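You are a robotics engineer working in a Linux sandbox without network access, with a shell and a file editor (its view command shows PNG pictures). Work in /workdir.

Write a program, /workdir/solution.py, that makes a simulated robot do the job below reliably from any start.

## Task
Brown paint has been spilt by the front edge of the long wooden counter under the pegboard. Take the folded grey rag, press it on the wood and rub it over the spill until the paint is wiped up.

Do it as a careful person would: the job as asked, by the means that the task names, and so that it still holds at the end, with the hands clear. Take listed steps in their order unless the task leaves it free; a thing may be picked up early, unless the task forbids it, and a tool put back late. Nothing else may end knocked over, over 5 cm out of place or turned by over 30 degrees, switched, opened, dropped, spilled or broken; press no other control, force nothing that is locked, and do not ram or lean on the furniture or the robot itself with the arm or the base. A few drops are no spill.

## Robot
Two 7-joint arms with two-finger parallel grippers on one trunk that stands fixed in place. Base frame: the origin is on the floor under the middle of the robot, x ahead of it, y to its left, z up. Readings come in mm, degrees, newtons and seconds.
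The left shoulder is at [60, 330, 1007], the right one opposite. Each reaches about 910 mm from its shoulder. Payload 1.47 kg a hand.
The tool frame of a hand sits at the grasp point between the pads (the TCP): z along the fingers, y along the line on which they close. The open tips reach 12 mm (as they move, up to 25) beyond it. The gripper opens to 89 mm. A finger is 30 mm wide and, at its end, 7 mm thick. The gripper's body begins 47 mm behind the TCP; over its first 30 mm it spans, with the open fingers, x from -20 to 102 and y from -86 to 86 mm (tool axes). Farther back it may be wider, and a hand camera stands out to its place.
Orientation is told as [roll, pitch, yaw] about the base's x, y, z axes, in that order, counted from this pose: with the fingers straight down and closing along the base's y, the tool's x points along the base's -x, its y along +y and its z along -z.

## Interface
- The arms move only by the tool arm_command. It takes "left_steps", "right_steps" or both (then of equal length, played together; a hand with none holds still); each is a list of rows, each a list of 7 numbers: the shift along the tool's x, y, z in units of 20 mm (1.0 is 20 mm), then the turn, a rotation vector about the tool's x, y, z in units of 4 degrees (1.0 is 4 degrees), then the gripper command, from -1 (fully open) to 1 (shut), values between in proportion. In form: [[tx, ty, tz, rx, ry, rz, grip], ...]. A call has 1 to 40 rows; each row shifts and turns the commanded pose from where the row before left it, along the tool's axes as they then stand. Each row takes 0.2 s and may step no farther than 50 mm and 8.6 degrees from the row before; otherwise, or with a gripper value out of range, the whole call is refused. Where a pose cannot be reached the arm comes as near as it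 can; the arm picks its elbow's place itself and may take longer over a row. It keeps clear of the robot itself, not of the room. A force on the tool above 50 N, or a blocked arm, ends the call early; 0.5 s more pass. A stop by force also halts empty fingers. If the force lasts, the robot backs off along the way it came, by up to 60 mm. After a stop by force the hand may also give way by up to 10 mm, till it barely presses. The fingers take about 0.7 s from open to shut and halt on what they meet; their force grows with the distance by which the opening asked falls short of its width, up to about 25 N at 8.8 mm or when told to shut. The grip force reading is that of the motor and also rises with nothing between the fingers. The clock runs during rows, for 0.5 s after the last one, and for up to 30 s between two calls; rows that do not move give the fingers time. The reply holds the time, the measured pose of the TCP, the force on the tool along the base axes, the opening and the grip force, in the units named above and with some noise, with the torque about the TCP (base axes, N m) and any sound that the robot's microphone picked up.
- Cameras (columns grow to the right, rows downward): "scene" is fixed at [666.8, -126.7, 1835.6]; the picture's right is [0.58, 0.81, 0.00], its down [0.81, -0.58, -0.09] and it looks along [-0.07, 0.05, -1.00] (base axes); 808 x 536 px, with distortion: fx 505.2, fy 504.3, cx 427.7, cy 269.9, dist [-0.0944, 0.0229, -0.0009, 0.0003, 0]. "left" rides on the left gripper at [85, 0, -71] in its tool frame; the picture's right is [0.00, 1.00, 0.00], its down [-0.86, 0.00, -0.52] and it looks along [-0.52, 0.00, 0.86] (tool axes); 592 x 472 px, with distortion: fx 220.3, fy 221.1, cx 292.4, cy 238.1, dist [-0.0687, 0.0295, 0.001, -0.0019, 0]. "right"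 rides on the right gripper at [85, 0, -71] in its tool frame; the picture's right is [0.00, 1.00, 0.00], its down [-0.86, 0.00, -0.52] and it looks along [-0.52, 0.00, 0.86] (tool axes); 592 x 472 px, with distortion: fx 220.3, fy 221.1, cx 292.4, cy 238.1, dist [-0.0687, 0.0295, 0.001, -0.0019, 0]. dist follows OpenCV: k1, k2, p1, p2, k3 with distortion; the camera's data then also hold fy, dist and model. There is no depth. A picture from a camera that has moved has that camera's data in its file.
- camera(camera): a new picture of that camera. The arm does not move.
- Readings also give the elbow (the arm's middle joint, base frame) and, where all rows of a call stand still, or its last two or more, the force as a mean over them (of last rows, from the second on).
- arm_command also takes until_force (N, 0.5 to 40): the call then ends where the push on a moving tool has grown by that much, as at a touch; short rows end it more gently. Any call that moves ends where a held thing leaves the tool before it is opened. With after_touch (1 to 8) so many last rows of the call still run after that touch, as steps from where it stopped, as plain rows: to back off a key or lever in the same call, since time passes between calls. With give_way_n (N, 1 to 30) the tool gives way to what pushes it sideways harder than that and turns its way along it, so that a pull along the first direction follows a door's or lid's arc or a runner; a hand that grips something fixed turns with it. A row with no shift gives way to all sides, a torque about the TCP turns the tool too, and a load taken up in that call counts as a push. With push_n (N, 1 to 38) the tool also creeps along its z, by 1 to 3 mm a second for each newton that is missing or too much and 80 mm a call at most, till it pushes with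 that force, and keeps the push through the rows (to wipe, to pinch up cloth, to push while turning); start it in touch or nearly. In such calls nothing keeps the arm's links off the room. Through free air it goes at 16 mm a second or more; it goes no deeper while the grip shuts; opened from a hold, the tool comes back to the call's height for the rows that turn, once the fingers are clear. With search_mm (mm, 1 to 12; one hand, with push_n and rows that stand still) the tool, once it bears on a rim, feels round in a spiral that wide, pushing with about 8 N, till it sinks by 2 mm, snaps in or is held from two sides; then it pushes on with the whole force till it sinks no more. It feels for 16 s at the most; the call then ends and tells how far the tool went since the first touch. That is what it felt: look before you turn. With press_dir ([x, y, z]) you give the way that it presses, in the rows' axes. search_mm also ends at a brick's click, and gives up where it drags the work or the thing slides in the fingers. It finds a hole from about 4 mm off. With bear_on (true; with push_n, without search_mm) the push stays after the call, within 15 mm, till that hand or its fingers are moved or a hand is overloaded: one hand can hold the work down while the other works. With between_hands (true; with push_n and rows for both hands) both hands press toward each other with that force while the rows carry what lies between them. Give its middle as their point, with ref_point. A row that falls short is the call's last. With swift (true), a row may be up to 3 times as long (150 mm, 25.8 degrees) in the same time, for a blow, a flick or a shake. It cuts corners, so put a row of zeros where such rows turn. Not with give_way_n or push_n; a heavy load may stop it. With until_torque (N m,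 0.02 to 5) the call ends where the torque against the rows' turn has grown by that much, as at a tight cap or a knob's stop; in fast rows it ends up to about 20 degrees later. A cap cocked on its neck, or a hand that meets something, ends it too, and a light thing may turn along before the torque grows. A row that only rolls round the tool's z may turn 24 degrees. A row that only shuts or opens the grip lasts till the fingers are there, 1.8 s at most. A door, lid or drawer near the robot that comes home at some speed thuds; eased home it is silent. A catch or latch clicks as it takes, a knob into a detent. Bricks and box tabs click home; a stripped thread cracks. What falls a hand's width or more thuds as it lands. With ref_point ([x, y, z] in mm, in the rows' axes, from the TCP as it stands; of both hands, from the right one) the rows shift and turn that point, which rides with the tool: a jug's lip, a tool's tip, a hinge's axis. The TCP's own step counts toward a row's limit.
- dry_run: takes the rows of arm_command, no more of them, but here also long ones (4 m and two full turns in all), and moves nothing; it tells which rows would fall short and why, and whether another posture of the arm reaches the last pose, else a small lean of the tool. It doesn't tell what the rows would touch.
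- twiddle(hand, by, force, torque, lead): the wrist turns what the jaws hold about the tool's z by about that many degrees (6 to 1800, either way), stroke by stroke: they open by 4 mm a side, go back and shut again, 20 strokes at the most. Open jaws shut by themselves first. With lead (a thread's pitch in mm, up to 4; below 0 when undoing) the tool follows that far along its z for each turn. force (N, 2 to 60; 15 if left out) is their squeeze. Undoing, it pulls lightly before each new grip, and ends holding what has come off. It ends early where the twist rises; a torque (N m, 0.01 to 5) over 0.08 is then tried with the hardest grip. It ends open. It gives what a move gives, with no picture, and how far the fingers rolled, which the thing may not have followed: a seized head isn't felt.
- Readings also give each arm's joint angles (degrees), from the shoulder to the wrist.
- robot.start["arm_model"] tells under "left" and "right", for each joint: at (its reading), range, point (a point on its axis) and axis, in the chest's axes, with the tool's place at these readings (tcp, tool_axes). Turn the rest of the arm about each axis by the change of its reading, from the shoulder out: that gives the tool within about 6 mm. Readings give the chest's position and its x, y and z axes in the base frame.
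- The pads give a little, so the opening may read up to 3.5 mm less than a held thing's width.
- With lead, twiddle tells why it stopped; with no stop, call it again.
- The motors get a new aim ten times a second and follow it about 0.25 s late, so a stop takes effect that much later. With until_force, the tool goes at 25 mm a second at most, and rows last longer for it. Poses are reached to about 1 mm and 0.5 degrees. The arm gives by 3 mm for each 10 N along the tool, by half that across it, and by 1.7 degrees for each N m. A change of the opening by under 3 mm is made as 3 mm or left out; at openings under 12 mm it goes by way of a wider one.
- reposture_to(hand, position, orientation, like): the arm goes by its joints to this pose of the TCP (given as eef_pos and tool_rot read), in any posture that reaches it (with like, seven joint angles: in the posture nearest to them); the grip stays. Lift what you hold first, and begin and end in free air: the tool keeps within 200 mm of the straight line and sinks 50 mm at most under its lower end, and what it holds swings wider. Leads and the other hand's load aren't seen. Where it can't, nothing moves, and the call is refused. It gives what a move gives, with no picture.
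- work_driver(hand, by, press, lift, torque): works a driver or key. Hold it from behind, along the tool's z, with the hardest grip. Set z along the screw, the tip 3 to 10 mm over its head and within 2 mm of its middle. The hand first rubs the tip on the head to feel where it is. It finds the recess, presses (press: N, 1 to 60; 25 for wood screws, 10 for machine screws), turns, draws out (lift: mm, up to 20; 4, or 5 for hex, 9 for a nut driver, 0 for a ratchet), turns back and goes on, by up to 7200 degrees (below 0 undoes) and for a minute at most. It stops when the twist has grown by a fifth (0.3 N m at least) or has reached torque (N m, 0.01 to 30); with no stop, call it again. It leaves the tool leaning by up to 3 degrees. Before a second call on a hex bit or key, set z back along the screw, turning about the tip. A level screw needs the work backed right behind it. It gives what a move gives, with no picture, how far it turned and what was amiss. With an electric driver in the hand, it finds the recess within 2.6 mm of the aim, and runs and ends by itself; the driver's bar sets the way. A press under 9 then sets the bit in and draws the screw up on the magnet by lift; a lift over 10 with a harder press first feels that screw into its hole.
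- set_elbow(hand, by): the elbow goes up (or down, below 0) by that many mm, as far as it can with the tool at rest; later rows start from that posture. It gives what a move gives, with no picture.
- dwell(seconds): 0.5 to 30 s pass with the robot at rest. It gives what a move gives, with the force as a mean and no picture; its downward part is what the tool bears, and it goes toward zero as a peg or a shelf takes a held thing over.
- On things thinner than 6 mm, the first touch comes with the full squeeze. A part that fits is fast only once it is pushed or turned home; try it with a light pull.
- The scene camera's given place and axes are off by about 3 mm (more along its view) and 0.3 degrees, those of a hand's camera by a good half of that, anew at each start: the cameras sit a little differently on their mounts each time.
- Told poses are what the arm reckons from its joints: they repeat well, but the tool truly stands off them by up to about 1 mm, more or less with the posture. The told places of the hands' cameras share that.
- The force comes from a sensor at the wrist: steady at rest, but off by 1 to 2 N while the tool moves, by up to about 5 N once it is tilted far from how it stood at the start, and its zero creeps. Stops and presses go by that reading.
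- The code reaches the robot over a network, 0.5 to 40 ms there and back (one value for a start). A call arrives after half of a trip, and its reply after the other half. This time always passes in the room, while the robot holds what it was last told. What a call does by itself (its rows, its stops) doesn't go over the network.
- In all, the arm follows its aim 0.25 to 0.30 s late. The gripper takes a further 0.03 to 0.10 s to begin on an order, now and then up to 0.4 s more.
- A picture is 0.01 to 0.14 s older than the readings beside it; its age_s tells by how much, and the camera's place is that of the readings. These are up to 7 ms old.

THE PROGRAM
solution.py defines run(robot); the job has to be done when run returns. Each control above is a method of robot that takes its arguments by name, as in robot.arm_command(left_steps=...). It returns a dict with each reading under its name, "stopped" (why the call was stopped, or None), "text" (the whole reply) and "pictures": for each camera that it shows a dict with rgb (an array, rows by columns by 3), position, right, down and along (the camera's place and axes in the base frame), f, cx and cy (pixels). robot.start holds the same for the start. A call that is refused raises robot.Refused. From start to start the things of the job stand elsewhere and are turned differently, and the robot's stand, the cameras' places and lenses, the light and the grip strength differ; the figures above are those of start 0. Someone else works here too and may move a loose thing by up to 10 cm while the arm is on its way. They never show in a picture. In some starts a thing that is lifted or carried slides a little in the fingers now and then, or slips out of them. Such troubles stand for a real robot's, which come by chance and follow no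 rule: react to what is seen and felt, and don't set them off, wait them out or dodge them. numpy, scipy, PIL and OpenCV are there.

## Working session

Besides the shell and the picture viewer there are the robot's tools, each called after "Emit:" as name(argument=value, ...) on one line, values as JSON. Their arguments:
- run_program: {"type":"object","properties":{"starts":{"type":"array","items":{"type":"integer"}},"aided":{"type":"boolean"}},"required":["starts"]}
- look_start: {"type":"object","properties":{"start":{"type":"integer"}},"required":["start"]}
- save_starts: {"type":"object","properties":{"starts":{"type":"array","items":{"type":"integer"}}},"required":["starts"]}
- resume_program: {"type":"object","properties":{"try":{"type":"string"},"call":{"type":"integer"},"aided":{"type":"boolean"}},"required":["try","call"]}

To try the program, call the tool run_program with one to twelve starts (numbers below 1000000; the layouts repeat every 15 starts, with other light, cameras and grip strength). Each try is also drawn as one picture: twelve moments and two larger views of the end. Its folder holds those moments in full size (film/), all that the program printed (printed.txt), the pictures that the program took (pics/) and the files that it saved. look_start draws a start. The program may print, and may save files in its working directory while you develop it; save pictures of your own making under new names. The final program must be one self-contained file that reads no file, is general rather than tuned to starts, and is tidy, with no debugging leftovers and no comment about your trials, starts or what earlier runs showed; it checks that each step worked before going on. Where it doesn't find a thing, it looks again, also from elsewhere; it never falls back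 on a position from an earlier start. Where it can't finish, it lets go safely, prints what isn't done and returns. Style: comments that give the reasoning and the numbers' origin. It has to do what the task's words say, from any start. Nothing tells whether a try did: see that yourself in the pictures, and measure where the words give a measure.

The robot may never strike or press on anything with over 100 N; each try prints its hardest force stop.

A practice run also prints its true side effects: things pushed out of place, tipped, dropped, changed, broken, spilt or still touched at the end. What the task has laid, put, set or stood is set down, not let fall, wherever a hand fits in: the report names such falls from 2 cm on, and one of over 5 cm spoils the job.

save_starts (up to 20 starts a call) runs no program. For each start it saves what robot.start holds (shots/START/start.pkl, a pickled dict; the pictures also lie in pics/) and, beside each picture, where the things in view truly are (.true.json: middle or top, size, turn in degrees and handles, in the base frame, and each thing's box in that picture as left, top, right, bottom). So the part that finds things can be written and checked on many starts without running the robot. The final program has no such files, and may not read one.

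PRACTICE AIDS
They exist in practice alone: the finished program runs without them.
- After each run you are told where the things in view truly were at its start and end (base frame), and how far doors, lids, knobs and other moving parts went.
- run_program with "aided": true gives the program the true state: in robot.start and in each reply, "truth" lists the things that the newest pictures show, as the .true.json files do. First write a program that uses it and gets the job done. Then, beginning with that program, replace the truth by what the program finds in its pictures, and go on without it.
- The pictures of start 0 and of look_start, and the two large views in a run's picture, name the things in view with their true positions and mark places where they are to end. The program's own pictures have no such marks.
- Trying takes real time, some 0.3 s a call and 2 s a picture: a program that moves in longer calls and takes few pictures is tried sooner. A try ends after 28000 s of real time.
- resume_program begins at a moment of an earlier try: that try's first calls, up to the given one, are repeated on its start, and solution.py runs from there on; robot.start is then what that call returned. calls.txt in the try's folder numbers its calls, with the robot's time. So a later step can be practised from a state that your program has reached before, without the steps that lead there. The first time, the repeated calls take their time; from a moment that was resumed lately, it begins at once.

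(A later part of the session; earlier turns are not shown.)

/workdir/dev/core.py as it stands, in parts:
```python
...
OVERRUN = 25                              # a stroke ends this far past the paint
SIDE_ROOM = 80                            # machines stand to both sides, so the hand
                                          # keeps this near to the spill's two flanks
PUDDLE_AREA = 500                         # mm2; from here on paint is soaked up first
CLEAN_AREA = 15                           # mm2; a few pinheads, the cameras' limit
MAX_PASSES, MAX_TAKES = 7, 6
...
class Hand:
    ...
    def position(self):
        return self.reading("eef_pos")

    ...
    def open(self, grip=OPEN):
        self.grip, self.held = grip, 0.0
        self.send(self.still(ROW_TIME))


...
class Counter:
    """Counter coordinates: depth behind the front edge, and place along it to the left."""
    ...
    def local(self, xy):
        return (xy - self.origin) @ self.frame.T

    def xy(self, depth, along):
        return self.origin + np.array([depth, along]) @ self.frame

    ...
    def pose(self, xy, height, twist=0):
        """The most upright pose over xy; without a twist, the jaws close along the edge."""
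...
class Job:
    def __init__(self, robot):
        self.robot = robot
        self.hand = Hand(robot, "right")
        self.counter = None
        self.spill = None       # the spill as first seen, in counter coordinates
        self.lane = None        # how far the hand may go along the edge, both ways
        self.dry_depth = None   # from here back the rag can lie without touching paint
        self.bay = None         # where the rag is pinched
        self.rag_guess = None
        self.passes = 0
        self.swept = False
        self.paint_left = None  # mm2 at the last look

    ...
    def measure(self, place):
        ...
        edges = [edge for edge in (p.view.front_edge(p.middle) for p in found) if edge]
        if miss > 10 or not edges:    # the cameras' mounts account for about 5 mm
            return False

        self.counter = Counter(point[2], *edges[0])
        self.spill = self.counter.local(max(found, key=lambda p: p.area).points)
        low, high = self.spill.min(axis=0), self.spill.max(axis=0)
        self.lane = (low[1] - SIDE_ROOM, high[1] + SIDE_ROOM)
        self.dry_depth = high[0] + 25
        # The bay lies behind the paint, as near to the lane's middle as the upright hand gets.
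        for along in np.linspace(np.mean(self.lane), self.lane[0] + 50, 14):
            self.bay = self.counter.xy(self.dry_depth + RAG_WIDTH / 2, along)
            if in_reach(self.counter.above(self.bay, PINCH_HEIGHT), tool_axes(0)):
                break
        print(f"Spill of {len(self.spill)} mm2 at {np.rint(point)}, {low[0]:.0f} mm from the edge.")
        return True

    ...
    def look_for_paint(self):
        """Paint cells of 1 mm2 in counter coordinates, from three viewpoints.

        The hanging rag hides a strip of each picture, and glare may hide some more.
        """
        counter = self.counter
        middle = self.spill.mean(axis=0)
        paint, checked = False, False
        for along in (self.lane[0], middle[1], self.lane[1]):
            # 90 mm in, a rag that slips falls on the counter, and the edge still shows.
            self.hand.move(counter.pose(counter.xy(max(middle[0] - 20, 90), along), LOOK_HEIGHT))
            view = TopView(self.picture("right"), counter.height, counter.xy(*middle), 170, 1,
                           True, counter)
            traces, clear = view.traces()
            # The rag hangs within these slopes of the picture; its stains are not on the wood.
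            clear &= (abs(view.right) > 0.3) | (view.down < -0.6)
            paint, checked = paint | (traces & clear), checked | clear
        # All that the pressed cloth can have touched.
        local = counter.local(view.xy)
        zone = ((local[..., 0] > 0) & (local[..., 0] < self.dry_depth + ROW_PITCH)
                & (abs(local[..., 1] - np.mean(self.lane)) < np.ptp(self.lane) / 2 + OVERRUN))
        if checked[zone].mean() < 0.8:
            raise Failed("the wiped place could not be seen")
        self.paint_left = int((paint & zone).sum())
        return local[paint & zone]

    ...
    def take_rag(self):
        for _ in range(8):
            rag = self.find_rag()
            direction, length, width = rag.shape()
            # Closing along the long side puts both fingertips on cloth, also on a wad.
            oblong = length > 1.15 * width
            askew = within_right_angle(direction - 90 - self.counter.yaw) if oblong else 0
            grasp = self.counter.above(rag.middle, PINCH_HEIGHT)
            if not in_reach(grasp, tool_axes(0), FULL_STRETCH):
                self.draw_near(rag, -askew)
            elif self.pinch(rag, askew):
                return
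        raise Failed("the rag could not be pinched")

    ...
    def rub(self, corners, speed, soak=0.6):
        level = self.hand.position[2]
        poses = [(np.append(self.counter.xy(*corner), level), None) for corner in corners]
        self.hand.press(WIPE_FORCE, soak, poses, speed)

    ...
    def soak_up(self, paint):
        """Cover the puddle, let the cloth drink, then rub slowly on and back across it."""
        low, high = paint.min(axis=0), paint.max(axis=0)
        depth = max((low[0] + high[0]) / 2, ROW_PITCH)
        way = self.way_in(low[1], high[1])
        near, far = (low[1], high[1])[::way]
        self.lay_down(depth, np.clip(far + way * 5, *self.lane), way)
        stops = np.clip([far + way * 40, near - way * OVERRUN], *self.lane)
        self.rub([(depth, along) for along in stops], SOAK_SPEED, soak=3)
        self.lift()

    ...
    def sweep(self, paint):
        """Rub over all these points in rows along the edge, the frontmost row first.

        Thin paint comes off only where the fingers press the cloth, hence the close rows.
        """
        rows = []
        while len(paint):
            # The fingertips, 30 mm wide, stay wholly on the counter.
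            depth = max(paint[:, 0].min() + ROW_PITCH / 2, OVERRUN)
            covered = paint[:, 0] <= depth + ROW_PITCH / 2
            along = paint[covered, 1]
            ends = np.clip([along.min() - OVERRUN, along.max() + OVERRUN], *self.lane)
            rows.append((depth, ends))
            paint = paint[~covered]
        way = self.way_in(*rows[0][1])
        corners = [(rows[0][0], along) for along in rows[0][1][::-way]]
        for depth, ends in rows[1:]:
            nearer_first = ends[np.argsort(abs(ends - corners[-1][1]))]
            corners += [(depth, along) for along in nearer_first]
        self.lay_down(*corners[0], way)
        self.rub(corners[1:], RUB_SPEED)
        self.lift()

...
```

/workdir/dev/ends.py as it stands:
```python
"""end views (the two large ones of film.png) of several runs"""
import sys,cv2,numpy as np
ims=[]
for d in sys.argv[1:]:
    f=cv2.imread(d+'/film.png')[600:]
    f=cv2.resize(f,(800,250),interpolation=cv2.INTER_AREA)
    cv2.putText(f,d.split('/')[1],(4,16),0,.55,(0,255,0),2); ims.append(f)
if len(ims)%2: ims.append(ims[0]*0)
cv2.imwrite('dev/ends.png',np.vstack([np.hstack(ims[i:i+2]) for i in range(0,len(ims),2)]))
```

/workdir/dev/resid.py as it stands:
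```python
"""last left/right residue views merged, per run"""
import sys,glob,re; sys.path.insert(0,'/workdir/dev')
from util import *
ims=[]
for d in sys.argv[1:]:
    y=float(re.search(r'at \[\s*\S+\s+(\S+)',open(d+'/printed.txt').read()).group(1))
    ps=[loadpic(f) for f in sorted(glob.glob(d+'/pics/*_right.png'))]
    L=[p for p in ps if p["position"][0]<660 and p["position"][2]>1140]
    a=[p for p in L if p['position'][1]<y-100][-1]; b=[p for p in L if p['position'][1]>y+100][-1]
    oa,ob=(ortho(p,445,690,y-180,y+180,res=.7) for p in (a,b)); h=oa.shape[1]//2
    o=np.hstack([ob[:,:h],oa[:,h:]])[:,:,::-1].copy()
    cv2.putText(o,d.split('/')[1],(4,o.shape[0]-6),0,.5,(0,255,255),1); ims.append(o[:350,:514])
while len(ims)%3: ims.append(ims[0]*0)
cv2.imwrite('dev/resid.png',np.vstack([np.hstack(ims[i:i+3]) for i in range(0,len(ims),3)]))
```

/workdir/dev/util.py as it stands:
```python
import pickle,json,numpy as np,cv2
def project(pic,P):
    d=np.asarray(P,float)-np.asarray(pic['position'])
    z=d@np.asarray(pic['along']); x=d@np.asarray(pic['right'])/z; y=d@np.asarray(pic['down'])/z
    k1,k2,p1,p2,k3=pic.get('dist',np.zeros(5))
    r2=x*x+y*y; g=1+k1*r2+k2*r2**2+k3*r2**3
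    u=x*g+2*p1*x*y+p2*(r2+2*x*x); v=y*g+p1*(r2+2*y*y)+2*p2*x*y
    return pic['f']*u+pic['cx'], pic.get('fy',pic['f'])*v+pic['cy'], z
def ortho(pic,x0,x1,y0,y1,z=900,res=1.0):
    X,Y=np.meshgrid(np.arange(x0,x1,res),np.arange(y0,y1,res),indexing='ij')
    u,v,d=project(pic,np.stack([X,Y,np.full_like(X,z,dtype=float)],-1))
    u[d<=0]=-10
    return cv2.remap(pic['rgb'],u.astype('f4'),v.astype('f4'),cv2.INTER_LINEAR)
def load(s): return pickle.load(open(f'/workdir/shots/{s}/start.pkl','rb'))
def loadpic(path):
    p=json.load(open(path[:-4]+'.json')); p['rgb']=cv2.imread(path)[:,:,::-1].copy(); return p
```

View /workdir/runs/016_start115/film.png

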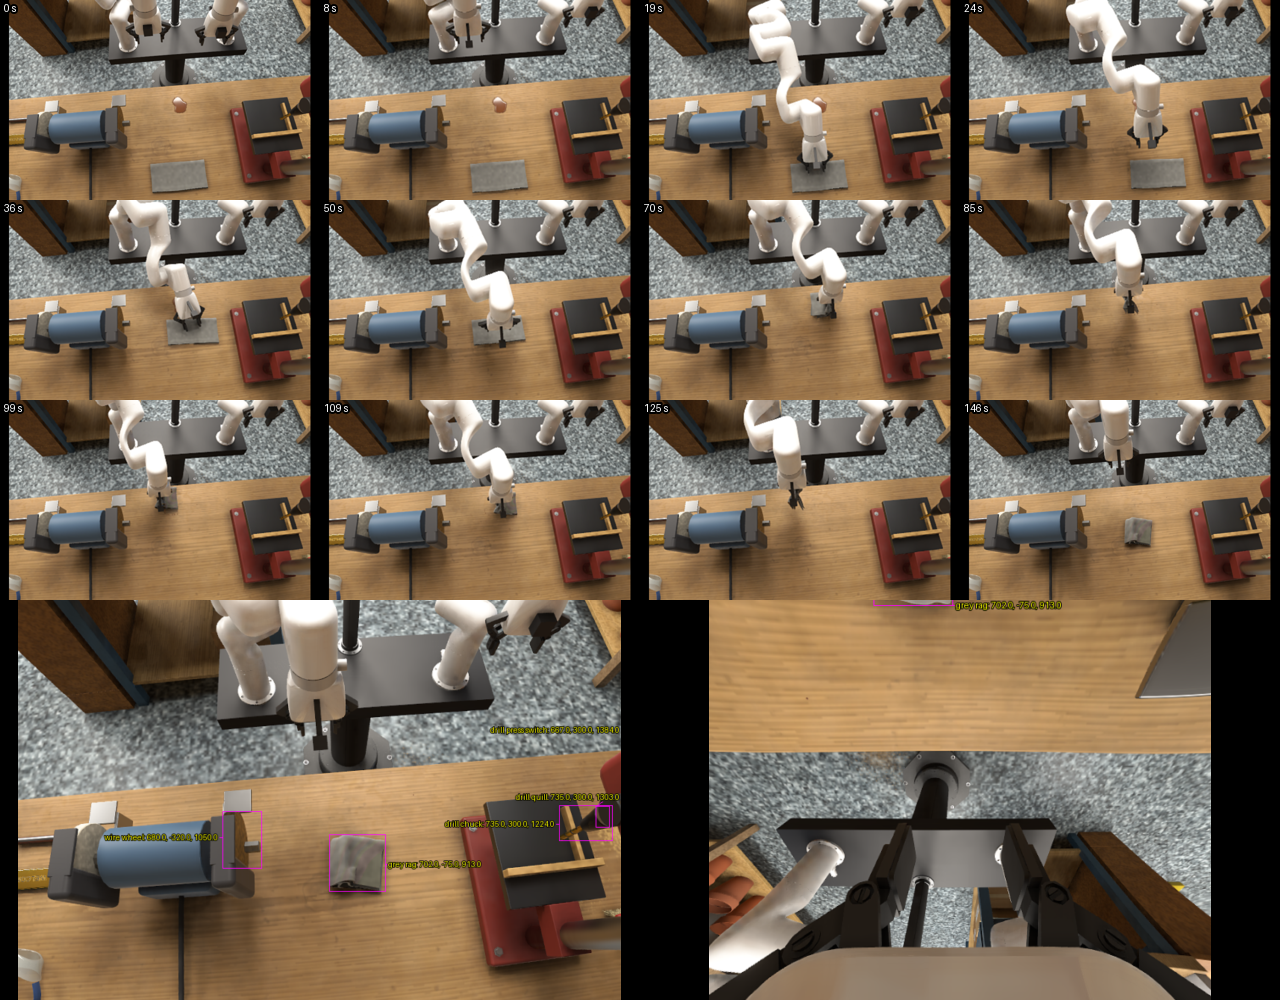

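View /workdir/dev/o.png

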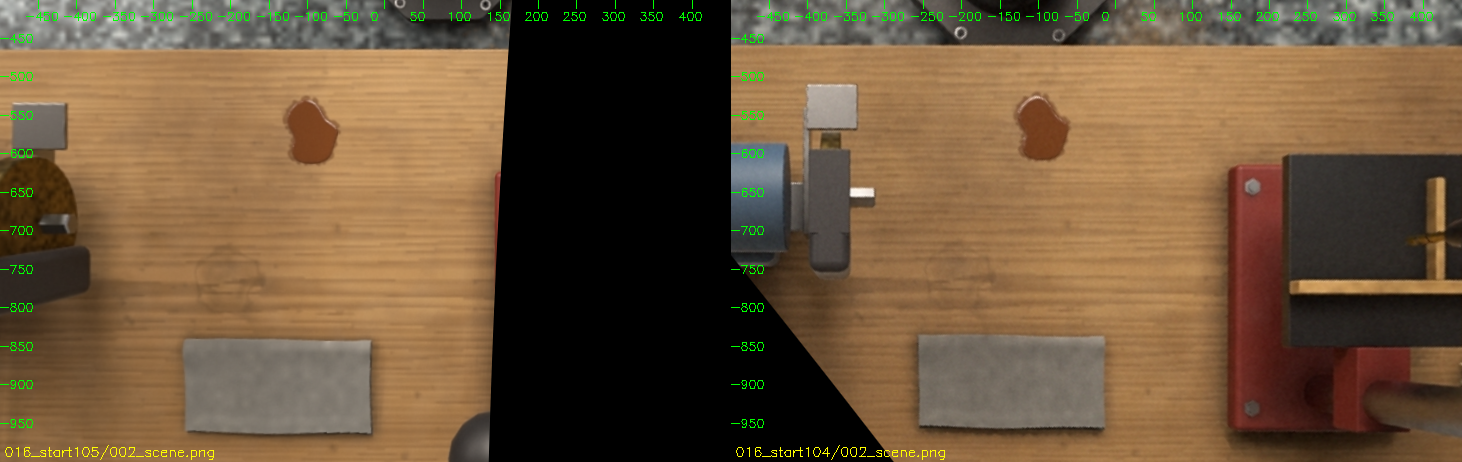

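```bash
cd /workdir; python - <<'E'
s=open('dev/core.py').read()
def rep(a,b):
    global s
    assert s.count(a)==1,(s.count(a),a)
    s=s.replace(a,b)
rep('''                                          # keeps this near to the spill's two flanks
''','''                                          # keeps this near to the spill's two flanks
MORE_ROOM_LEFT = 35                       # for strokes: the forearm bulges only rightward
''')
rep('''        self.dry_depth = None   # from here''','''        self.strip = None       # the same for the upright, shut hand that rubs
        self.dry_depth = None   # from here''')
rep('''        self.dry_depth = high[0] + 25
''','''        self.strip = (self.lane[0], self.lane[1] + MORE_ROOM_LEFT)
        self.dry_depth = high[0] + 25
''')
rep("counter.xy(*middle), 170, 1,","counter.xy(*middle), 190, 1,")
rep("& (abs(local[..., 1] - np.mean(self.lane)) < np.ptp(self.lane) / 2 + OVERRUN))","& (abs(local[..., 1] - np.mean(self.strip)) < np.ptp(self.strip) / 2 + OVERRUN))")
rep("np.clip(far + way * 5, *self.lane)","np.clip(far + way * 5, *self.strip)")
rep("near - way * OVERRUN], *self.lane)","near - way * OVERRUN], *self.strip)")
rep("along.max() + OVERRUN], *self.lane)","along.max() + OVERRUN], *self.strip)")
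rep('''        level = self.hand.position[2]
        poses = [(np.append(self.counter.xy(*corner), level), None) for corner in corners]
''','''        level = self.hand.position[2] - self.counter.height
        poses = [self.counter.pose(self.counter.xy(*corner), level) for corner in corners]
''')
rep('''            # Closing along the long side puts both fingertips on cloth, also on a wad.
            oblong = length > 1.15 * width
''','''            # The jaws close along the long side (2 : 1), so both tips land on cloth. Doubled
            # over by a fall the rag is nearly square, and wipes best when taken as before.
            oblong = length > 1.45 * width
''')
open('dev/core.py','w').write(s)
E
awk 'length>100{print FILENAME": "FNR": "length}' dev/core.py; python - <<'E'
import sys,glob,re; sys.path.insert(0,'/workdir/dev')
from util import *; import core
from core import *
C=Counter(900,np.array([463.,0]),np.array([1.,0]))
for sh in (0,50):
  for d in (60,170,200):
    for a in (14,49):
        p,ax=C.pose(C.xy(d,a+sh),38); print(sh,d,a,'lean',round(np.degrees(np.arccos(-ax[2,2]))),end=' | ')
  print()
# replay of look_for_paint with the wider zone on recorded pictures
class H:
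    def move(self,*a): pass
for d in sorted(glob.glob('/workdir/runs/01[56]_*')):
    txt=open(d+'/printed.txt').read(); y=float(re.search(r'at \[\s*\S+\s+(\S+)',txt).group(1))
    fs=sorted(glob.glob(d+'/pics/*_right.png'))[1:]; cams=[l for l in txt.split('\n') if ' camera right' in l]
    fs=[f for f,l in zip(fs,cams) if 'look_for_paint' in l]
    if len(fs)%3 or 'move<look_for_paint' in txt.split('\n')[0]: continue
    out=[]
    for k in range(0,len(fs),3):
        j=Job.__new__(Job); j.counter=C; j.hand=H(); j.spill=np.array([[63,y-34],[147,y+34.]]); j.lane=(y-114,y+114); j.strip=(y-114,y+149); j.dry_depth=172
        it=iter(fs[k:k+3]); j.picture=lambda c: loadpic(next(it))
        out.append(len(j.look_for_paint()))
    print(d[-12:],out,re.findall(r'pass \d, (\d+)',txt))
E
```

```text
0 60 14 lean 0 | 0 60 49 lean 0 | 0 170 14 lean 0 | 0 170 49 lean 2 | 0 200 14 lean 4 | 0 200 49 lean 8 | 
50 60 14 lean 0 | 50 60 49 lean 0 | 50 170 14 lean 4 | 50 170 49 lean 10 | 50 200 14 lean 10 | 50 200 49 lean 16 | 
015_start100 [] []
015_start101 [530, 39, 18] ['511', '43', '5']
015_start102 [0, 12] ['0', '10']
015_start103 [1, 0] ['1', '0']
015_start107 [118, 0, 0, 0, 0, 0, 0, 0] ['111', '0', '152', '136', '25', '19', '14']
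015_start108 [149, 21] ['127', '8']
015_start109 [54, 6] ['52', '6']
015_start110 [91, 0] ['74', '0']
015_start111 [54, 3] ['42', '4']
015_start114 [78, 0] ['79', '0']
015_start115 [64, 18, 14] ['60', '18', '11']
016_start100 [418, 173, 129, 117, 95, 83, 42] ['397', '169', '120', '110', '88', '76', '41']
016_start104 [102, 0] ['98', '0']
016_start105 [121, 9] ['119', '6']
016_start107 [221, 41, 18] ['196', '23']
016_start112 [151, 103, 35, 28, 28, 24, 23] ['156', '91', '35', '23', '24', '22', '21']
016_start113 [56, 0, 0] ['61', '0']
016_start115 [40, 0] ['31', '0']
```

```bash
cd /workdir; python - <<'E'
s=open('dev/core.py').read()
a='''            # The jaws close along the long side (2 : 1), so both tips land on cloth. Doubled
            # over by a fall the rag is nearly square, and wipes best when taken as before.
'''
b='''            # The jaws close along the long side (2 : 1), so both tips land on cloth. A rag
            # that has fallen and doubled over is nearly square, and needs no twist for that.
'''
assert a in s
open('dev/core.py','w').write(s.replace(a,b))
E
cp dev/core.py dev/core_v5.py; cp dev/core.py solution.py; python -c "import solution"; grep -n "_Spy\|HARNESS\|truth\|open(" solution.py; md5sum solution.py
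```

```text
186:    def open(self, grip=OPEN):
617:            hand.open()
716:        hand.open(HALF_OPEN)
780dcfdf997e8681878382aad032c5ba  solution.py
```

Emit:
run_program(starts=[200,201,202,203,204,205,206,207,208,209,210,211])

```text
start 200: the program ran to its end; ended at 129 s after 57 calls; force stops 0; side effects: none; picture: runs/017_start200/film.png
truly, at the start (base frame, mm): grey rag middle [901.0, -141.0, 906.0], its own corners [[962.0, -19.0, 903.0], [958.0, -20.0, 909.0], [955.0, -260.0, 909.0], [959.0, -260.0, 903.0]], 53% lying open; wire wheel middle [680.0, -370.0, 1050.0], turned to 0.0 degrees (shut 0.0, open 360.0); buffer switch middle [597.0, -520.0, 939.0], turned to -0.0 degrees (shut 0.0, open 50.0); drill chuck middle [735.0, 250.0, 1224.0], turned to 0.0 degrees (shut 0.0, open 360.0); drill press switch middle [667.0, 250.0, 1384.0], turned to -0.0 degrees (shut 0.0, open 50.0); drill quill middle [735.0, 250.0, 1303.0], slid to -0.0 (shut 0.0, open 66.0)
truly, at the end (base frame, mm): grey rag middle [701.0, -128.0, 913.0], its own corners [[763.0, -65.0, 907.0], [759.0, -71.0, 922.0], [766.0, -111.0, 903.0], [762.0, -77.0, 903.0]], 28% lying open; wire wheel middle [680.0, -370.0, 1050.0], turned to 0.0 degrees (shut 0.0, open 360.0); drill press switch middle [667.0, 250.0, 1384.0], turned to -0.0 degrees (shut 0.0, open 50.0); drill chuck middle [735.0, 250.0, 1224.0], turned to 0.0 degrees (shut 0.0, open 360.0); buffer switch middle [597.0, -520.0, 939.0], turned to -0.0 degrees (shut 0.0, open 50.0); drill quill middle [735.0, 250.0, 1303.0], slid to -0.0 (shut 0.0, open 66.0)
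truly, parts that move: wire wheel turns from 0 (shut) to 360 (open) degrees: 0 at the start, 0 to 0 on the way, 0 at the end; buffer switch turns from 0 (shut) to 50 (open) degrees: -0 at the start, -0 to -0 on the way, -0 at the end; drill chuck turns from 0 (shut) to 360 (open) degrees: 0 at the start, 0 to 0 on the way, 0 at the end; drill press switch turns from 0 (shut) to 50 (open) degrees: -0 at the start, -0 to -0 on the way, -0 at the end; drill quill slides from 0 (shut) to 66 (open) mm: -0 at the start, -0 to -0 on the way, -0 at the end; sandpaper drawer slides from 0 (shut) to 340 (open) mm: -0 at the start, -0 to -0 on the way, -0 at the end; buffing drawer slides from 0 (shut) to 340 (open) mm: 0 at the start, 0 to 0 on the way, 0 at the end; drill feed lever turns from 0 (shut) to 120 (open) degrees: -0 at the start, -0 to -0 on the way, -0 at the end
Spill of 4246 mm2 at [ 570. -101.  900.], 62 mm from the edge.
After pass 1, 187 mm2 of paint show.
After pass 2, 0 mm2 of paint show.
The paint is wiped up and the rag lies on the counter.

start 201: the program ran to its end; ended at 127 s after 57 calls; force stops 0; side effects: none; picture: runs/017_start201/film.png
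truly, at the start (base frame, mm): grey rag middle [901.0, -141.0, 906.0], its own corners [[962.0, -19.0, 903.0], [958.0, -20.0, 909.0], [955.0, -260.0, 909.0], [959.0, -260.0, 903.0]], 53% lying open; drill chuck middle [735.0, 250.0, 1224.0], turned to 0.0 degrees (shut 0.0, open 360.0); wire wheel middle [680.0, -370.0, 1050.0], turned to 0.0 degrees (shut 0.0, open 360.0); drill quill middle [735.0, 250.0, 1303.0], slid to -0.0 (shut 0.0, open 66.0)
truly, at the end (base frame, mm): grey rag middle [705.0, -131.0, 913.0], its own corners [[776.0, -83.0, 912.0], [774.0, -87.0, 920.0], [772.0, -119.0, 903.0], [771.0, -86.0, 903.0]], 28% lying open; wire wheel middle [680.0, -370.0, 1050.0], turned to 0.0 degrees (shut 0.0, open 360.0); drill chuck middle [735.0, 250.0, 1224.0], turned to 0.0 degrees (shut 0.0, open 360.0); drill quill middle [735.0, 250.0, 1303.0], slid to -0.0 (shut 0.0, open 66.0)
truly, parts that move: drill chuck turns from 0 (shut) to 360 (open) degrees: 0 at the start, 0 to 0 on the way, 0 at the end; wire wheel turns from 0 (shut) to 360 (open) degrees: 0 at the start, 0 to 0 on the way, 0 at the end; drill quill slides from 0 (shut) to 66 (open) mm: -0 at the start, -0 to -0 on the way, -0 at the end; buffer switch turns from 0 (shut) to 50 (open) degrees: -0 at the start, -0 to -0 on the way, -0 at the end; sandpaper drawer slides from 0 (shut) to 340 (open) mm: -0 at the start, -0 to -0 on the way, -0 at the end; buffing drawer slides from 0 (shut) to 340 (open) mm: 0 at the start, 0 to 0 on the way, 0 at the end; drill feed lever turns from 0 (shut) to 120 (open) degrees: -0 at the start, -0 to -0 on the way, -0 at the end
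Spill of 4234 mm2 at [ 574. -100.  903.], 63 mm from the edge.
After pass 1, 109 mm2 of paint show.
After pass 2, 0 mm2 of paint show.
The paint is wiped up and the rag lies on the counter.

start 202: the program ran to its end; ended at 124 s after 57 calls; force stops 0; side effects: none; picture: runs/017_start202/film.png
truly, at the start (base frame, mm): grey rag middle [901.0, -141.0, 906.0], its own corners [[962.0, -19.0, 903.0], [958.0, -20.0, 909.0], [955.0, -260.0, 909.0], [959.0, -260.0, 903.0]], 53% lying open; wire wheel middle [680.0, -370.0, 1050.0], turned to 0.0 degrees (shut 0.0, open 360.0); buffer switch middle [597.0, -520.0, 939.0], turned to -0.0 degrees (shut 0.0, open 50.0)
truly, at the end (base frame, mm): grey rag middle [698.0, -125.0, 912.0], its own corners [[752.0, -61.0, 908.0], [752.0, -63.0, 920.0], [764.0, -102.0, 903.0], [763.0, -76.0, 903.0]], 28% lying open; wire wheel middle [680.0, -370.0, 1050.0], turned to 0.0 degrees (shut 0.0, open 360.0)
truly, parts that move: wire wheel turns from 0 (shut) to 360 (open) degrees: 0 at the start, 0 to 0 on the way, 0 at the end; buffer switch turns from 0 (shut) to 50 (open) degrees: -0 at the start, -0 to -0 on the way, -0 at the end; sandpaper drawer slides from 0 (shut) to 340 (open) mm: -0 at the start, -0 to -0 on the way, -0 at the end; buffing drawer slides from 0 (shut) to 340 (open) mm: 0 at the start, 0 to 0 on the way, 0 at the end; drill feed lever turns from 0 (shut) to 120 (open) degrees: -0 at the start, -0 to -0 on the way, -0 at the end
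Spill of 4259 mm2 at [570. -99. 898.], 64 mm from the edge.
After pass 1, 38 mm2 of paint show.
After pass 2, 0 mm2 of paint show.
The paint is wiped up and the rag lies on the counter.

start 203: the program ran to its end; ended at 148 s after 68 calls; force stops 0; side effects: none; picture: runs/017_start203/film.png
truly, at the start (base frame, mm): grey rag middle [901.0, -141.0, 906.0], its own corners [[962.0, -19.0, 903.0], [958.0, -20.0, 909.0], [955.0, -260.0, 909.0], [959.0, -260.0, 903.0]], 53% lying open; drill chuck middle [735.0, 250.0, 1224.0], turned to 0.0 degrees (shut 0.0, open 360.0); wire wheel middle [680.0, -370.0, 1050.0], turned to 0.0 degrees (shut 0.0, open 360.0); drill quill middle [735.0, 250.0, 1303.0], slid to -0.0 (shut 0.0, open 66.0)
truly, at the end (base frame, mm): grey rag middle [699.0, -129.0, 912.0], its own corners [[761.0, -62.0, 909.0], [760.0, -67.0, 918.0], [764.0, -122.0, 903.0], [760.0, -73.0, 903.0]], 29% lying open; wire wheel middle [680.0, -370.0, 1050.0], turned to 0.0 degrees (shut 0.0, open 360.0); drill chuck middle [735.0, 250.0, 1224.0], turned to 0.0 degrees (shut 0.0, open 360.0); drill quill middle [735.0, 250.0, 1303.0], slid to -0.0 (shut 0.0, open 66.0)
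truly, parts that move: drill chuck turns from 0 (shut) to 360 (open) degrees: 0 at the start, 0 to 0 on the way, 0 at the end; wire wheel turns from 0 (shut) to 360 (open) degrees: 0 at the start, 0 to 0 on the way, 0 at the end; drill quill slides from 0 (shut) to 66 (open) mm: -0 at the start, -0 to -0 on the way, -0 at the end; buffer switch turns from 0 (shut) to 50 (open) degrees: -0 at the start, -0 to -0 on the way, -0 at the end; sandpaper drawer slides from 0 (shut) to 340 (open) mm: -0 at the start, -0 to -0 on the way, -0 at the end; drill feed lever turns from 0 (shut) to 120 (open) degrees: -0 at the start, -0 to -0 on the way, -0 at the end; buffing drawer slides from 0 (shut) to 340 (open) mm: 0 at the start, 0 to 0 on the way, 0 at the end
Spill of 4243 mm2 at [570. -99. 900.], 64 mm from the edge.
After pass 1, 151 mm2 of paint show.
After pass 2, 20 mm2 of paint show.
After pass 3, 6 mm2 of paint show.
The paint is wiped up and the rag lies on the counter.

start 204: the program ran to its end; ended at 123 s after 57 calls; force stops 0; side effects: none; picture: runs/017_start204/film.png
truly, at the start (base frame, mm): grey rag middle [901.0, -191.0, 906.0], its own corners [[962.0, -69.0, 903.0], [957.0, -70.0, 909.0], [955.0, -310.0, 909.0], [959.0, -310.0, 903.0]], 53% lying open; wire wheel middle [680.0, -420.0, 1050.0], turned to 0.0 degrees (shut 0.0, open 360.0)
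truly, at the end (base frame, mm): grey rag middle [700.0, -175.0, 912.0], its own corners [[756.0, -104.0, 908.0], [756.0, -111.0, 917.0], [764.0, -152.0, 903.0], [762.0, -122.0, 903.0]], 28% lying open; wire wheel middle [680.0, -420.0, 1050.0], turned to 0.0 degrees (shut 0.0, open 360.0); buffer switch middle [597.0, -570.0, 939.0], turned to -0.0 degrees (shut 0.0, open 50.0)
truly, parts that move: wire wheel turns from 0 (shut) to 360 (open) degrees: 0 at the start, 0 to 0 on the way, 0 at the end; buffer switch turns from 0 (shut) to 50 (open) degrees: -0 at the start, -0 to -0 on the way, -0 at the end; sandpaper drawer slides from 0 (shut) to 340 (open) mm: -0 at the start, -0 to -0 on the way, -0 at the end; buffing drawer slides from 0 (shut) to 340 (open) mm: 0 at the start, 0 to 0 on the way, 0 at the end; drill feed lever turns from 0 (shut) to 120 (open) degrees: -0 at the start, -0 to -0 on the way, -0 at the end
Spill of 4266 mm2 at [ 570. -148.  899.], 63 mm from the edge.
After pass 1, 95 mm2 of paint show.
After pass 2, 0 mm2 of paint show.
The paint is wiped up and the rag lies on the counter.

start 205: the program ran to its end; ended at 124 s after 57 calls; force stops 0; side effects: none; picture: runs/017_start205/film.png
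truly, at the start (base frame, mm): grey rag middle [901.0, -91.0, 906.0], its own corners [[962.0, 31.0, 903.0], [958.0, 30.0, 909.0], [955.0, -210.0, 909.0], [959.0, -210.0, 903.0]], 53% lying open; wire wheel middle [680.0, -320.0, 1050.0], turned to 0.0 degrees (shut 0.0, open 360.0); drill press switch middle [667.0, 300.0, 1384.0], turned to -0.0 degrees (shut 0.0, open 50.0); drill chuck middle [735.0, 300.0, 1224.0], turned to 0.0 degrees (shut 0.0, open 360.0); buffer switch middle [597.0, -470.0, 939.0], turned to -0.0 degrees (shut 0.0, open 50.0); drill quill middle [735.0, 300.0, 1303.0], slid to -0.0 (shut 0.0, open 66.0)
truly, at the end (base frame, mm): grey rag middle [702.0, -76.0, 914.0], its own corners [[769.0, -22.0, 912.0], [764.0, -26.0, 921.0], [770.0, -50.0, 903.0], [766.0, -27.0, 903.0]], 26% lying open; wire wheel middle [680.0, -320.0, 1050.0], turned to 0.0 degrees (shut 0.0, open 360.0); drill press switch middle [667.0, 300.0, 1384.0], turned to -0.0 degrees (shut 0.0, open 50.0); drill chuck middle [735.0, 300.0, 1224.0], turned to 0.0 degrees (shut 0.0, open 360.0); drill quill middle [735.0, 300.0, 1303.0], slid to -0.0 (shut 0.0, open 66.0)
truly, parts that move: wire wheel turns from 0 (shut) to 360 (open) degrees: 0 at the start, 0 to 0 on the way, 0 at the end; drill press switch turns from 0 (shut) to 50 (open) degrees: -0 at the start, -0 to -0 on the way, -0 at the end; drill chuck turns from 0 (shut) to 360 (open) degrees: 0 at the start, 0 to 0 on the way, 0 at the end; buffer switch turns from 0 (shut) to 50 (open) degrees: -0 at the start, -0 to -0 on the way, -0 at the end; drill quill slides from 0 (shut) to 66 (open) mm: -0 at the start, -0 to -0 on the way, -0 at the end; sandpaper drawer slides from 0 (shut) to 340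 (open) mm: -0 at the start, -0 to -0 on the way, -0 at the end; buffing drawer slides from 0 (shut) to 340 (open) mm: 0 at the start, 0 to 0 on the way, 0 at the end; drill feed lever turns from 0 (shut) to 120 (open) degrees: -0 at the start, -0 to -0 on the way, -0 at the end
Spill of 4306 mm2 at [570. -51. 898.], 63 mm from the edge.
After pass 1, 124 mm2 of paint show.
After pass 2, 0 mm2 of paint show.
The paint is wiped up and the rag lies on the counter.

start 206: the program ran to its end; ended at 151 s after 68 calls; force stops 0; side effects: none; picture: runs/017_start206/film.png
truly, at the start (base frame, mm): grey rag middle [901.0, -190.0, 906.0], its own corners [[962.0, -68.0, 903.0], [958.0, -69.0, 909.0], [955.0, -310.0, 909.0], [960.0, -309.0, 903.0]], 53% lying open; wire wheel middle [680.0, -420.0, 1050.0], turned to 0.0 degrees (shut 0.0, open 360.0)
truly, at the end (base frame, mm): grey rag middle [699.0, -176.0, 914.0], its own corners [[760.0, -114.0, 910.0], [756.0, -116.0, 915.0], [763.0, -146.0, 903.0], [759.0, -125.0, 903.0]], 25% lying open; wire wheel middle [680.0, -420.0, 1050.0], turned to 0.0 degrees (shut 0.0, open 360.0); buffer switch middle [597.0, -570.0, 939.0], turned to -0.0 degrees (shut 0.0, open 50.0)
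truly, parts that move: wire wheel turns from 0 (shut) to 360 (open) degrees: 0 at the start, 0 to 0 on the way, 0 at the end; buffer switch turns from 0 (shut) to 50 (open) degrees: -0 at the start, -0 to -0 on the way, -0 at the end; sandpaper drawer slides from 0 (shut) to 340 (open) mm: -0 at the start, -0 to -0 on the way, -0 at the end; buffing drawer slides from 0 (shut) to 340 (open) mm: 0 at the start, 0 to 0 on the way, 0 at the end; drill feed lever turns from 0 (shut) to 120 (open) degrees: -0 at the start, -0 to -0 on the way, -0 at the end
Spill of 4254 mm2 at [ 569. -151.  900.], 62 mm from the edge.
After pass 1, 203 mm2 of paint show.
After pass 2, 20 mm2 of paint show.
After pass 3, 0 mm2 of paint show.
The paint is wiped up and the rag lies on the counter.

start 207: the program ran to its end; ended at 128 s after 57 calls; force stops 0; side effects: none; picture: runs/017_start207/film.png
truly, at the start (base frame, mm): grey rag middle [901.0, -141.0, 906.0], its own corners [[962.0, -19.0, 903.0], [958.0, -20.0, 909.0], [955.0, -260.0, 909.0], [959.0, -260.0, 903.0]], 53% lying open; wire wheel middle [680.0, -370.0, 1050.0], turned to 0.0 degrees (shut 0.0, open 360.0); buffer switch middle [597.0, -520.0, 939.0], turned to -0.0 degrees (shut 0.0, open 50.0); drill chuck middle [735.0, 250.0, 1224.0], turned to 0.0 degrees (shut 0.0, open 360.0); drill press switch middle [667.0, 250.0, 1384.0], turned to -0.0 degrees (shut 0.0, open 50.0); drill quill middle [735.0, 250.0, 1303.0], slid to -0.0 (shut 0.0, open 66.0)
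truly, at the end (base frame, mm): grey rag middle [703.0, -130.0, 913.0], its own corners [[769.0, -74.0, 911.0], [770.0, -79.0, 917.0], [768.0, -123.0, 903.0], [768.0, -83.0, 903.0]], 28% lying open; wire wheel middle [680.0, -370.0, 1050.0], turned to 0.0 degrees (shut 0.0, open 360.0); drill press switch middle [667.0, 250.0, 1384.0], turned to -0.0 degrees (shut 0.0, open 50.0); drill chuck middle [735.0, 250.0, 1224.0], turned to 0.0 degrees (shut 0.0, open 360.0); drill quill middle [735.0, 250.0, 1303.0], slid to -0.0 (shut 0.0, open 66.0)
truly, parts that move: wire wheel turns from 0 (shut) to 360 (open) degrees: 0 at the start, 0 to 0 on the way, 0 at the end; buffer switch turns from 0 (shut) to 50 (open) degrees: -0 at the start, -0 to -0 on the way, -0 at the end; drill chuck turns from 0 (shut) to 360 (open) degrees: 0 at the start, 0 to 0 on the way, 0 at the end; drill press switch turns from 0 (shut) to 50 (open) degrees: -0 at the start, -0 to -0 on the way, -0 at the end; drill quill slides from 0 (shut) to 66 (open) mm: -0 at the start, -0 to -0 on the way, -0 at the end; sandpaper drawer slides from 0 (shut) to 340 (open) mm: -0 at the start, -0 to -0 on the way, -0 at the end; drill feed lever turns from 0 (shut) to 120 (open) degrees: -0 at the start, -0 to -0 on the way, -0 at the end; buffing drawer slides from 0 (shut) to 340 (open) mm: 0 at the start, 0 to 0 on the way, 0 at the end
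Spill of 4216 mm2 at [ 572. -100.  902.], 63 mm from the edge.
After pass 1, 137 mm2 of paint show.
After pass 2, 7 mm2 of paint show.
The paint is wiped up and the rag lies on the counter.

start 208: the program ran to its end; ended at 127 s after 57 calls; force stops 0; side effects: none; picture: runs/017_start208/film.png
truly, at the start (base frame, mm): grey rag middle [901.0, -141.0, 906.0], its own corners [[962.0, -19.0, 903.0], [958.0, -20.0, 909.0], [955.0, -260.0, 909.0], [959.0, -260.0, 903.0]], 53% lying open; wire wheel middle [680.0, -370.0, 1050.0], turned to 0.0 degrees (shut 0.0, open 360.0); drill chuck middle [735.0, 250.0, 1224.0], turned to 0.0 degrees (shut 0.0, open 360.0)
truly, at the end (base frame, mm): grey rag middle [701.0, -126.0, 914.0], its own corners [[764.0, -67.0, 911.0], [760.0, -71.0, 917.0], [766.0, -98.0, 903.0], [761.0, -74.0, 903.0]], 26% lying open; wire wheel middle [680.0, -370.0, 1050.0], turned to 0.0 degrees (shut 0.0, open 360.0); drill chuck middle [735.0, 250.0, 1224.0], turned to 0.0 degrees (shut 0.0, open 360.0)
truly, parts that move: wire wheel turns from 0 (shut) to 360 (open) degrees: 0 at the start, 0 to 0 on the way, 0 at the end; drill chuck turns from 0 (shut) to 360 (open) degrees: 0 at the start, 0 to 0 on the way, 0 at the end; buffer switch turns from 0 (shut) to 50 (open) degrees: -0 at the start, -0 to -0 on the way, -0 at the end; sandpaper drawer slides from 0 (shut) to 340 (open) mm: -0 at the start, -0 to -0 on the way, -0 at the end; drill feed lever turns from 0 (shut) to 120 (open) degrees: -0 at the start, -0 to -0 on the way, -0 at the end; buffing drawer slides from 0 (shut) to 340 (open) mm: 0 at the start, 0 to 0 on the way, 0 at the end
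Spill of 4263 mm2 at [ 571. -102.  903.], 63 mm from the edge.
After pass 1, 202 mm2 of paint show.
After pass 2, 2 mm2 of paint show.
The paint is wiped up and the rag lies on the counter.

start 209: the program ran to its end; ended at 125 s after 57 calls; force stops 0; side effects: none; picture: runs/017_start209/film.png
truly, at the start (base frame, mm): grey rag middle [901.0, -141.0, 906.0], its own corners [[962.0, -19.0, 903.0], [958.0, -20.0, 909.0], [955.0, -260.0, 909.0], [959.0, -260.0, 903.0]], 53% lying open; wire wheel middle [680.0, -370.0, 1050.0], turned to 0.0 degrees (shut 0.0, open 360.0); buffer switch middle [597.0, -520.0, 939.0], turned to -0.0 degrees (shut 0.0, open 50.0); drill press switch middle [667.0, 250.0, 1384.0], turned to -0.0 degrees (shut 0.0, open 50.0); drill chuck middle [735.0, 250.0, 1224.0], turned to 0.0 degrees (shut 0.0, open 360.0); drill quill middle [735.0, 250.0, 1303.0], slid to -0.0 (shut 0.0, open 66.0)
truly, at the end (base frame, mm): grey rag middle [700.0, -129.0, 912.0], its own corners [[760.0, -65.0, 904.0], [759.0, -67.0, 911.0], [764.0, -103.0, 903.0], [762.0, -79.0, 903.0]], 28% lying open; wire wheel middle [680.0, -370.0, 1050.0], turned to 0.0 degrees (shut 0.0, open 360.0); drill press switch middle [667.0, 250.0, 1384.0], turned to -0.0 degrees (shut 0.0, open 50.0); drill chuck middle [735.0, 250.0, 1224.0], turned to 0.0 degrees (shut 0.0, open 360.0); buffer switch middle [597.0, -520.0, 939.0], turned to -0.0 degrees (shut 0.0, open 50.0); drill quill middle [735.0, 250.0, 1303.0], slid to -0.0 (shut 0.0, open 66.0)
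truly, parts that move: wire wheel turns from 0 (shut) to 360 (open) degrees: 0 at the start, 0 to 0 on the way, 0 at the end; buffer switch turns from 0 (shut) to 50 (open) degrees: -0 at the start, -0 to -0 on the way, -0 at the end; drill press switch turns from 0 (shut) to 50 (open) degrees: -0 at the start, -0 to -0 on the way, -0 at the end; drill chuck turns from 0 (shut) to 360 (open) degrees: 0 at the start, 0 to 0 on the way, 0 at the end; drill quill slides from 0 (shut) to 66 (open) mm: -0 at the start, -0 to -0 on the way, -0 at the end; sandpaper drawer slides from 0 (shut) to 340 (open) mm: -0 at the start, -0 to -0 on the way, -0 at the end; buffing drawer slides from 0 (shut) to 340 (open) mm: 0 at the start, 0 to 0 on the way, 0 at the end; drill feed lever turns from 0 (shut) to 120 (open) degrees: -0 at the start, -0 to -0 on the way, -0 at the end
Spill of 4261 mm2 at [ 569. -100.  897.], 62 mm from the edge.
After pass 1, 98 mm2 of paint show.
After pass 2, 0 mm2 of paint show.
The paint is wiped up and the rag lies on the counter.

start 210: the program ran to its end; ended at 123 s after 57 calls; force stops 0; side effects: none; picture: runs/017_start210/film.png
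truly, at the start (base frame, mm): grey rag middle [901.0, -141.0, 906.0], its own corners [[962.0, -19.0, 903.0], [958.0, -20.0, 909.0], [955.0, -260.0, 909.0], [959.0, -260.0, 903.0]], 53% lying open; wire wheel middle [680.0, -370.0, 1050.0], turned to 0.0 degrees (shut 0.0, open 360.0); buffer switch middle [597.0, -520.0, 939.0], turned to -0.0 degrees (shut 0.0, open 50.0)
truly, at the end (base frame, mm): grey rag middle [702.0, -129.0, 913.0], its own corners [[768.0, -68.0, 909.0], [761.0, -76.0, 925.0], [766.0, -125.0, 903.0], [761.0, -77.0, 903.0]], 29% lying open; wire wheel middle [680.0, -370.0, 1050.0], turned to 0.0 degrees (shut 0.0, open 360.0)
truly, parts that move: wire wheel turns from 0 (shut) to 360 (open) degrees: 0 at the start, 0 to 0 on the way, 0 at the end; buffer switch turns from 0 (shut) to 50 (open) degrees: -0 at the start, -0 to -0 on the way, -0 at the end; sandpaper drawer slides from 0 (shut) to 340 (open) mm: -0 at the start, -0 to -0 on the way, -0 at the end; drill feed lever turns from 0 (shut) to 120 (open) degrees: -0 at the start, -0 to -0 on the way, -0 at the end; buffing drawer slides from 0 (shut) to 340 (open) mm: 0 at the start, 0 to 0 on the way, 0 at the end
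Spill of 4249 mm2 at [570. -99. 899.], 62 mm from the edge.
After pass 1, 27 mm2 of paint show.
After pass 2, 7 mm2 of paint show.
The paint is wiped up and the rag lies on the counter.

start 211: the program ran to its end; ended at 149 s after 68 calls; force stops 0; side effects: none; picture: runs/017_start211/film.png
truly, at the start (base frame, mm): grey rag middle [901.0, -91.0, 906.0], its own corners [[962.0, 31.0, 903.0], [958.0, 30.0, 909.0], [955.0, -210.0, 909.0], [959.0, -210.0, 903.0]], 53% lying open; wire wheel middle [680.0, -320.0, 1050.0], turned to 0.0 degrees (shut 0.0, open 360.0); buffer switch middle [597.0, -470.0, 939.0], turned to -0.0 degrees (shut 0.0, open 50.0); drill chuck middle [735.0, 300.0, 1224.0], turned to 0.0 degrees (shut 0.0, open 360.0); drill press switch middle [667.0, 300.0, 1384.0], turned to -0.0 degrees (shut 0.0, open 50.0)
truly, at the end (base frame, mm): grey rag middle [704.0, -71.0, 913.0], its own corners [[774.0, -19.0, 910.0], [768.0, -21.0, 916.0], [765.0, -38.0, 903.0], [759.0, -16.0, 903.0]], 26% lying open; wire wheel middle [680.0, -320.0, 1050.0], turned to 0.0 degrees (shut 0.0, open 360.0); drill press switch middle [667.0, 300.0, 1384.0], turned to -0.0 degrees (shut 0.0, open 50.0); drill chuck middle [735.0, 300.0, 1224.0], turned to 0.0 degrees (shut 0.0, open 360.0); buffer switch middle [597.0, -470.0, 939.0], turned to -0.0 degrees (shut 0.0, open 50.0); drill quill middle [735.0, 300.0, 1303.0], slid to -0.0 (shut 0.0, open 66.0)
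truly, parts that move: wire wheel turns from 0 (shut) to 360 (open) degrees: 0 at the start, 0 to 0 on the way, 0 at the end; buffer switch turns from 0 (shut) to 50 (open) degrees: -0 at the start, -0 to -0 on the way, -0 at the end; drill chuck turns from 0 (shut) to 360 (open) degrees: 0 at the start, 0 to 0 on the way, 0 at the end; drill press switch turns from 0 (shut) to 50 (open) degrees: -0 at the start, -0 to -0 on the way, -0 at the end; drill quill slides from 0 (shut) to 66 (open) mm: -0 at the start, -0 to -0 on the way, -0 at the end; sandpaper drawer slides from 0 (shut) to 340 (open) mm: -0 at the start, -0 to -0 on the way, -0 at the end; buffing drawer slides from 0 (shut) to 340 (open) mm: 0 at the start, 0 to 0 on the way, 0 at the end; drill feed lever turns from 0 (shut) to 120 (open) degrees: -0 at the start, -0 to -0 on the way, -0 at the end
Spill of 4224 mm2 at [570. -50. 899.], 62 mm from the edge.
After pass 1, 57 mm2 of paint show.
After pass 2, 23 mm2 of paint show.
After pass 3, 1 mm2 of paint show.
The paint is wiped up and the rag lies on the counter.
```

```bash
cd /workdir; python dev/resid.py runs/017_*; python dev/ends.py runs/017_*; md5sum solution.py
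```

```text
780dcfdf997e8681878382aad032c5ba  solution.py
```

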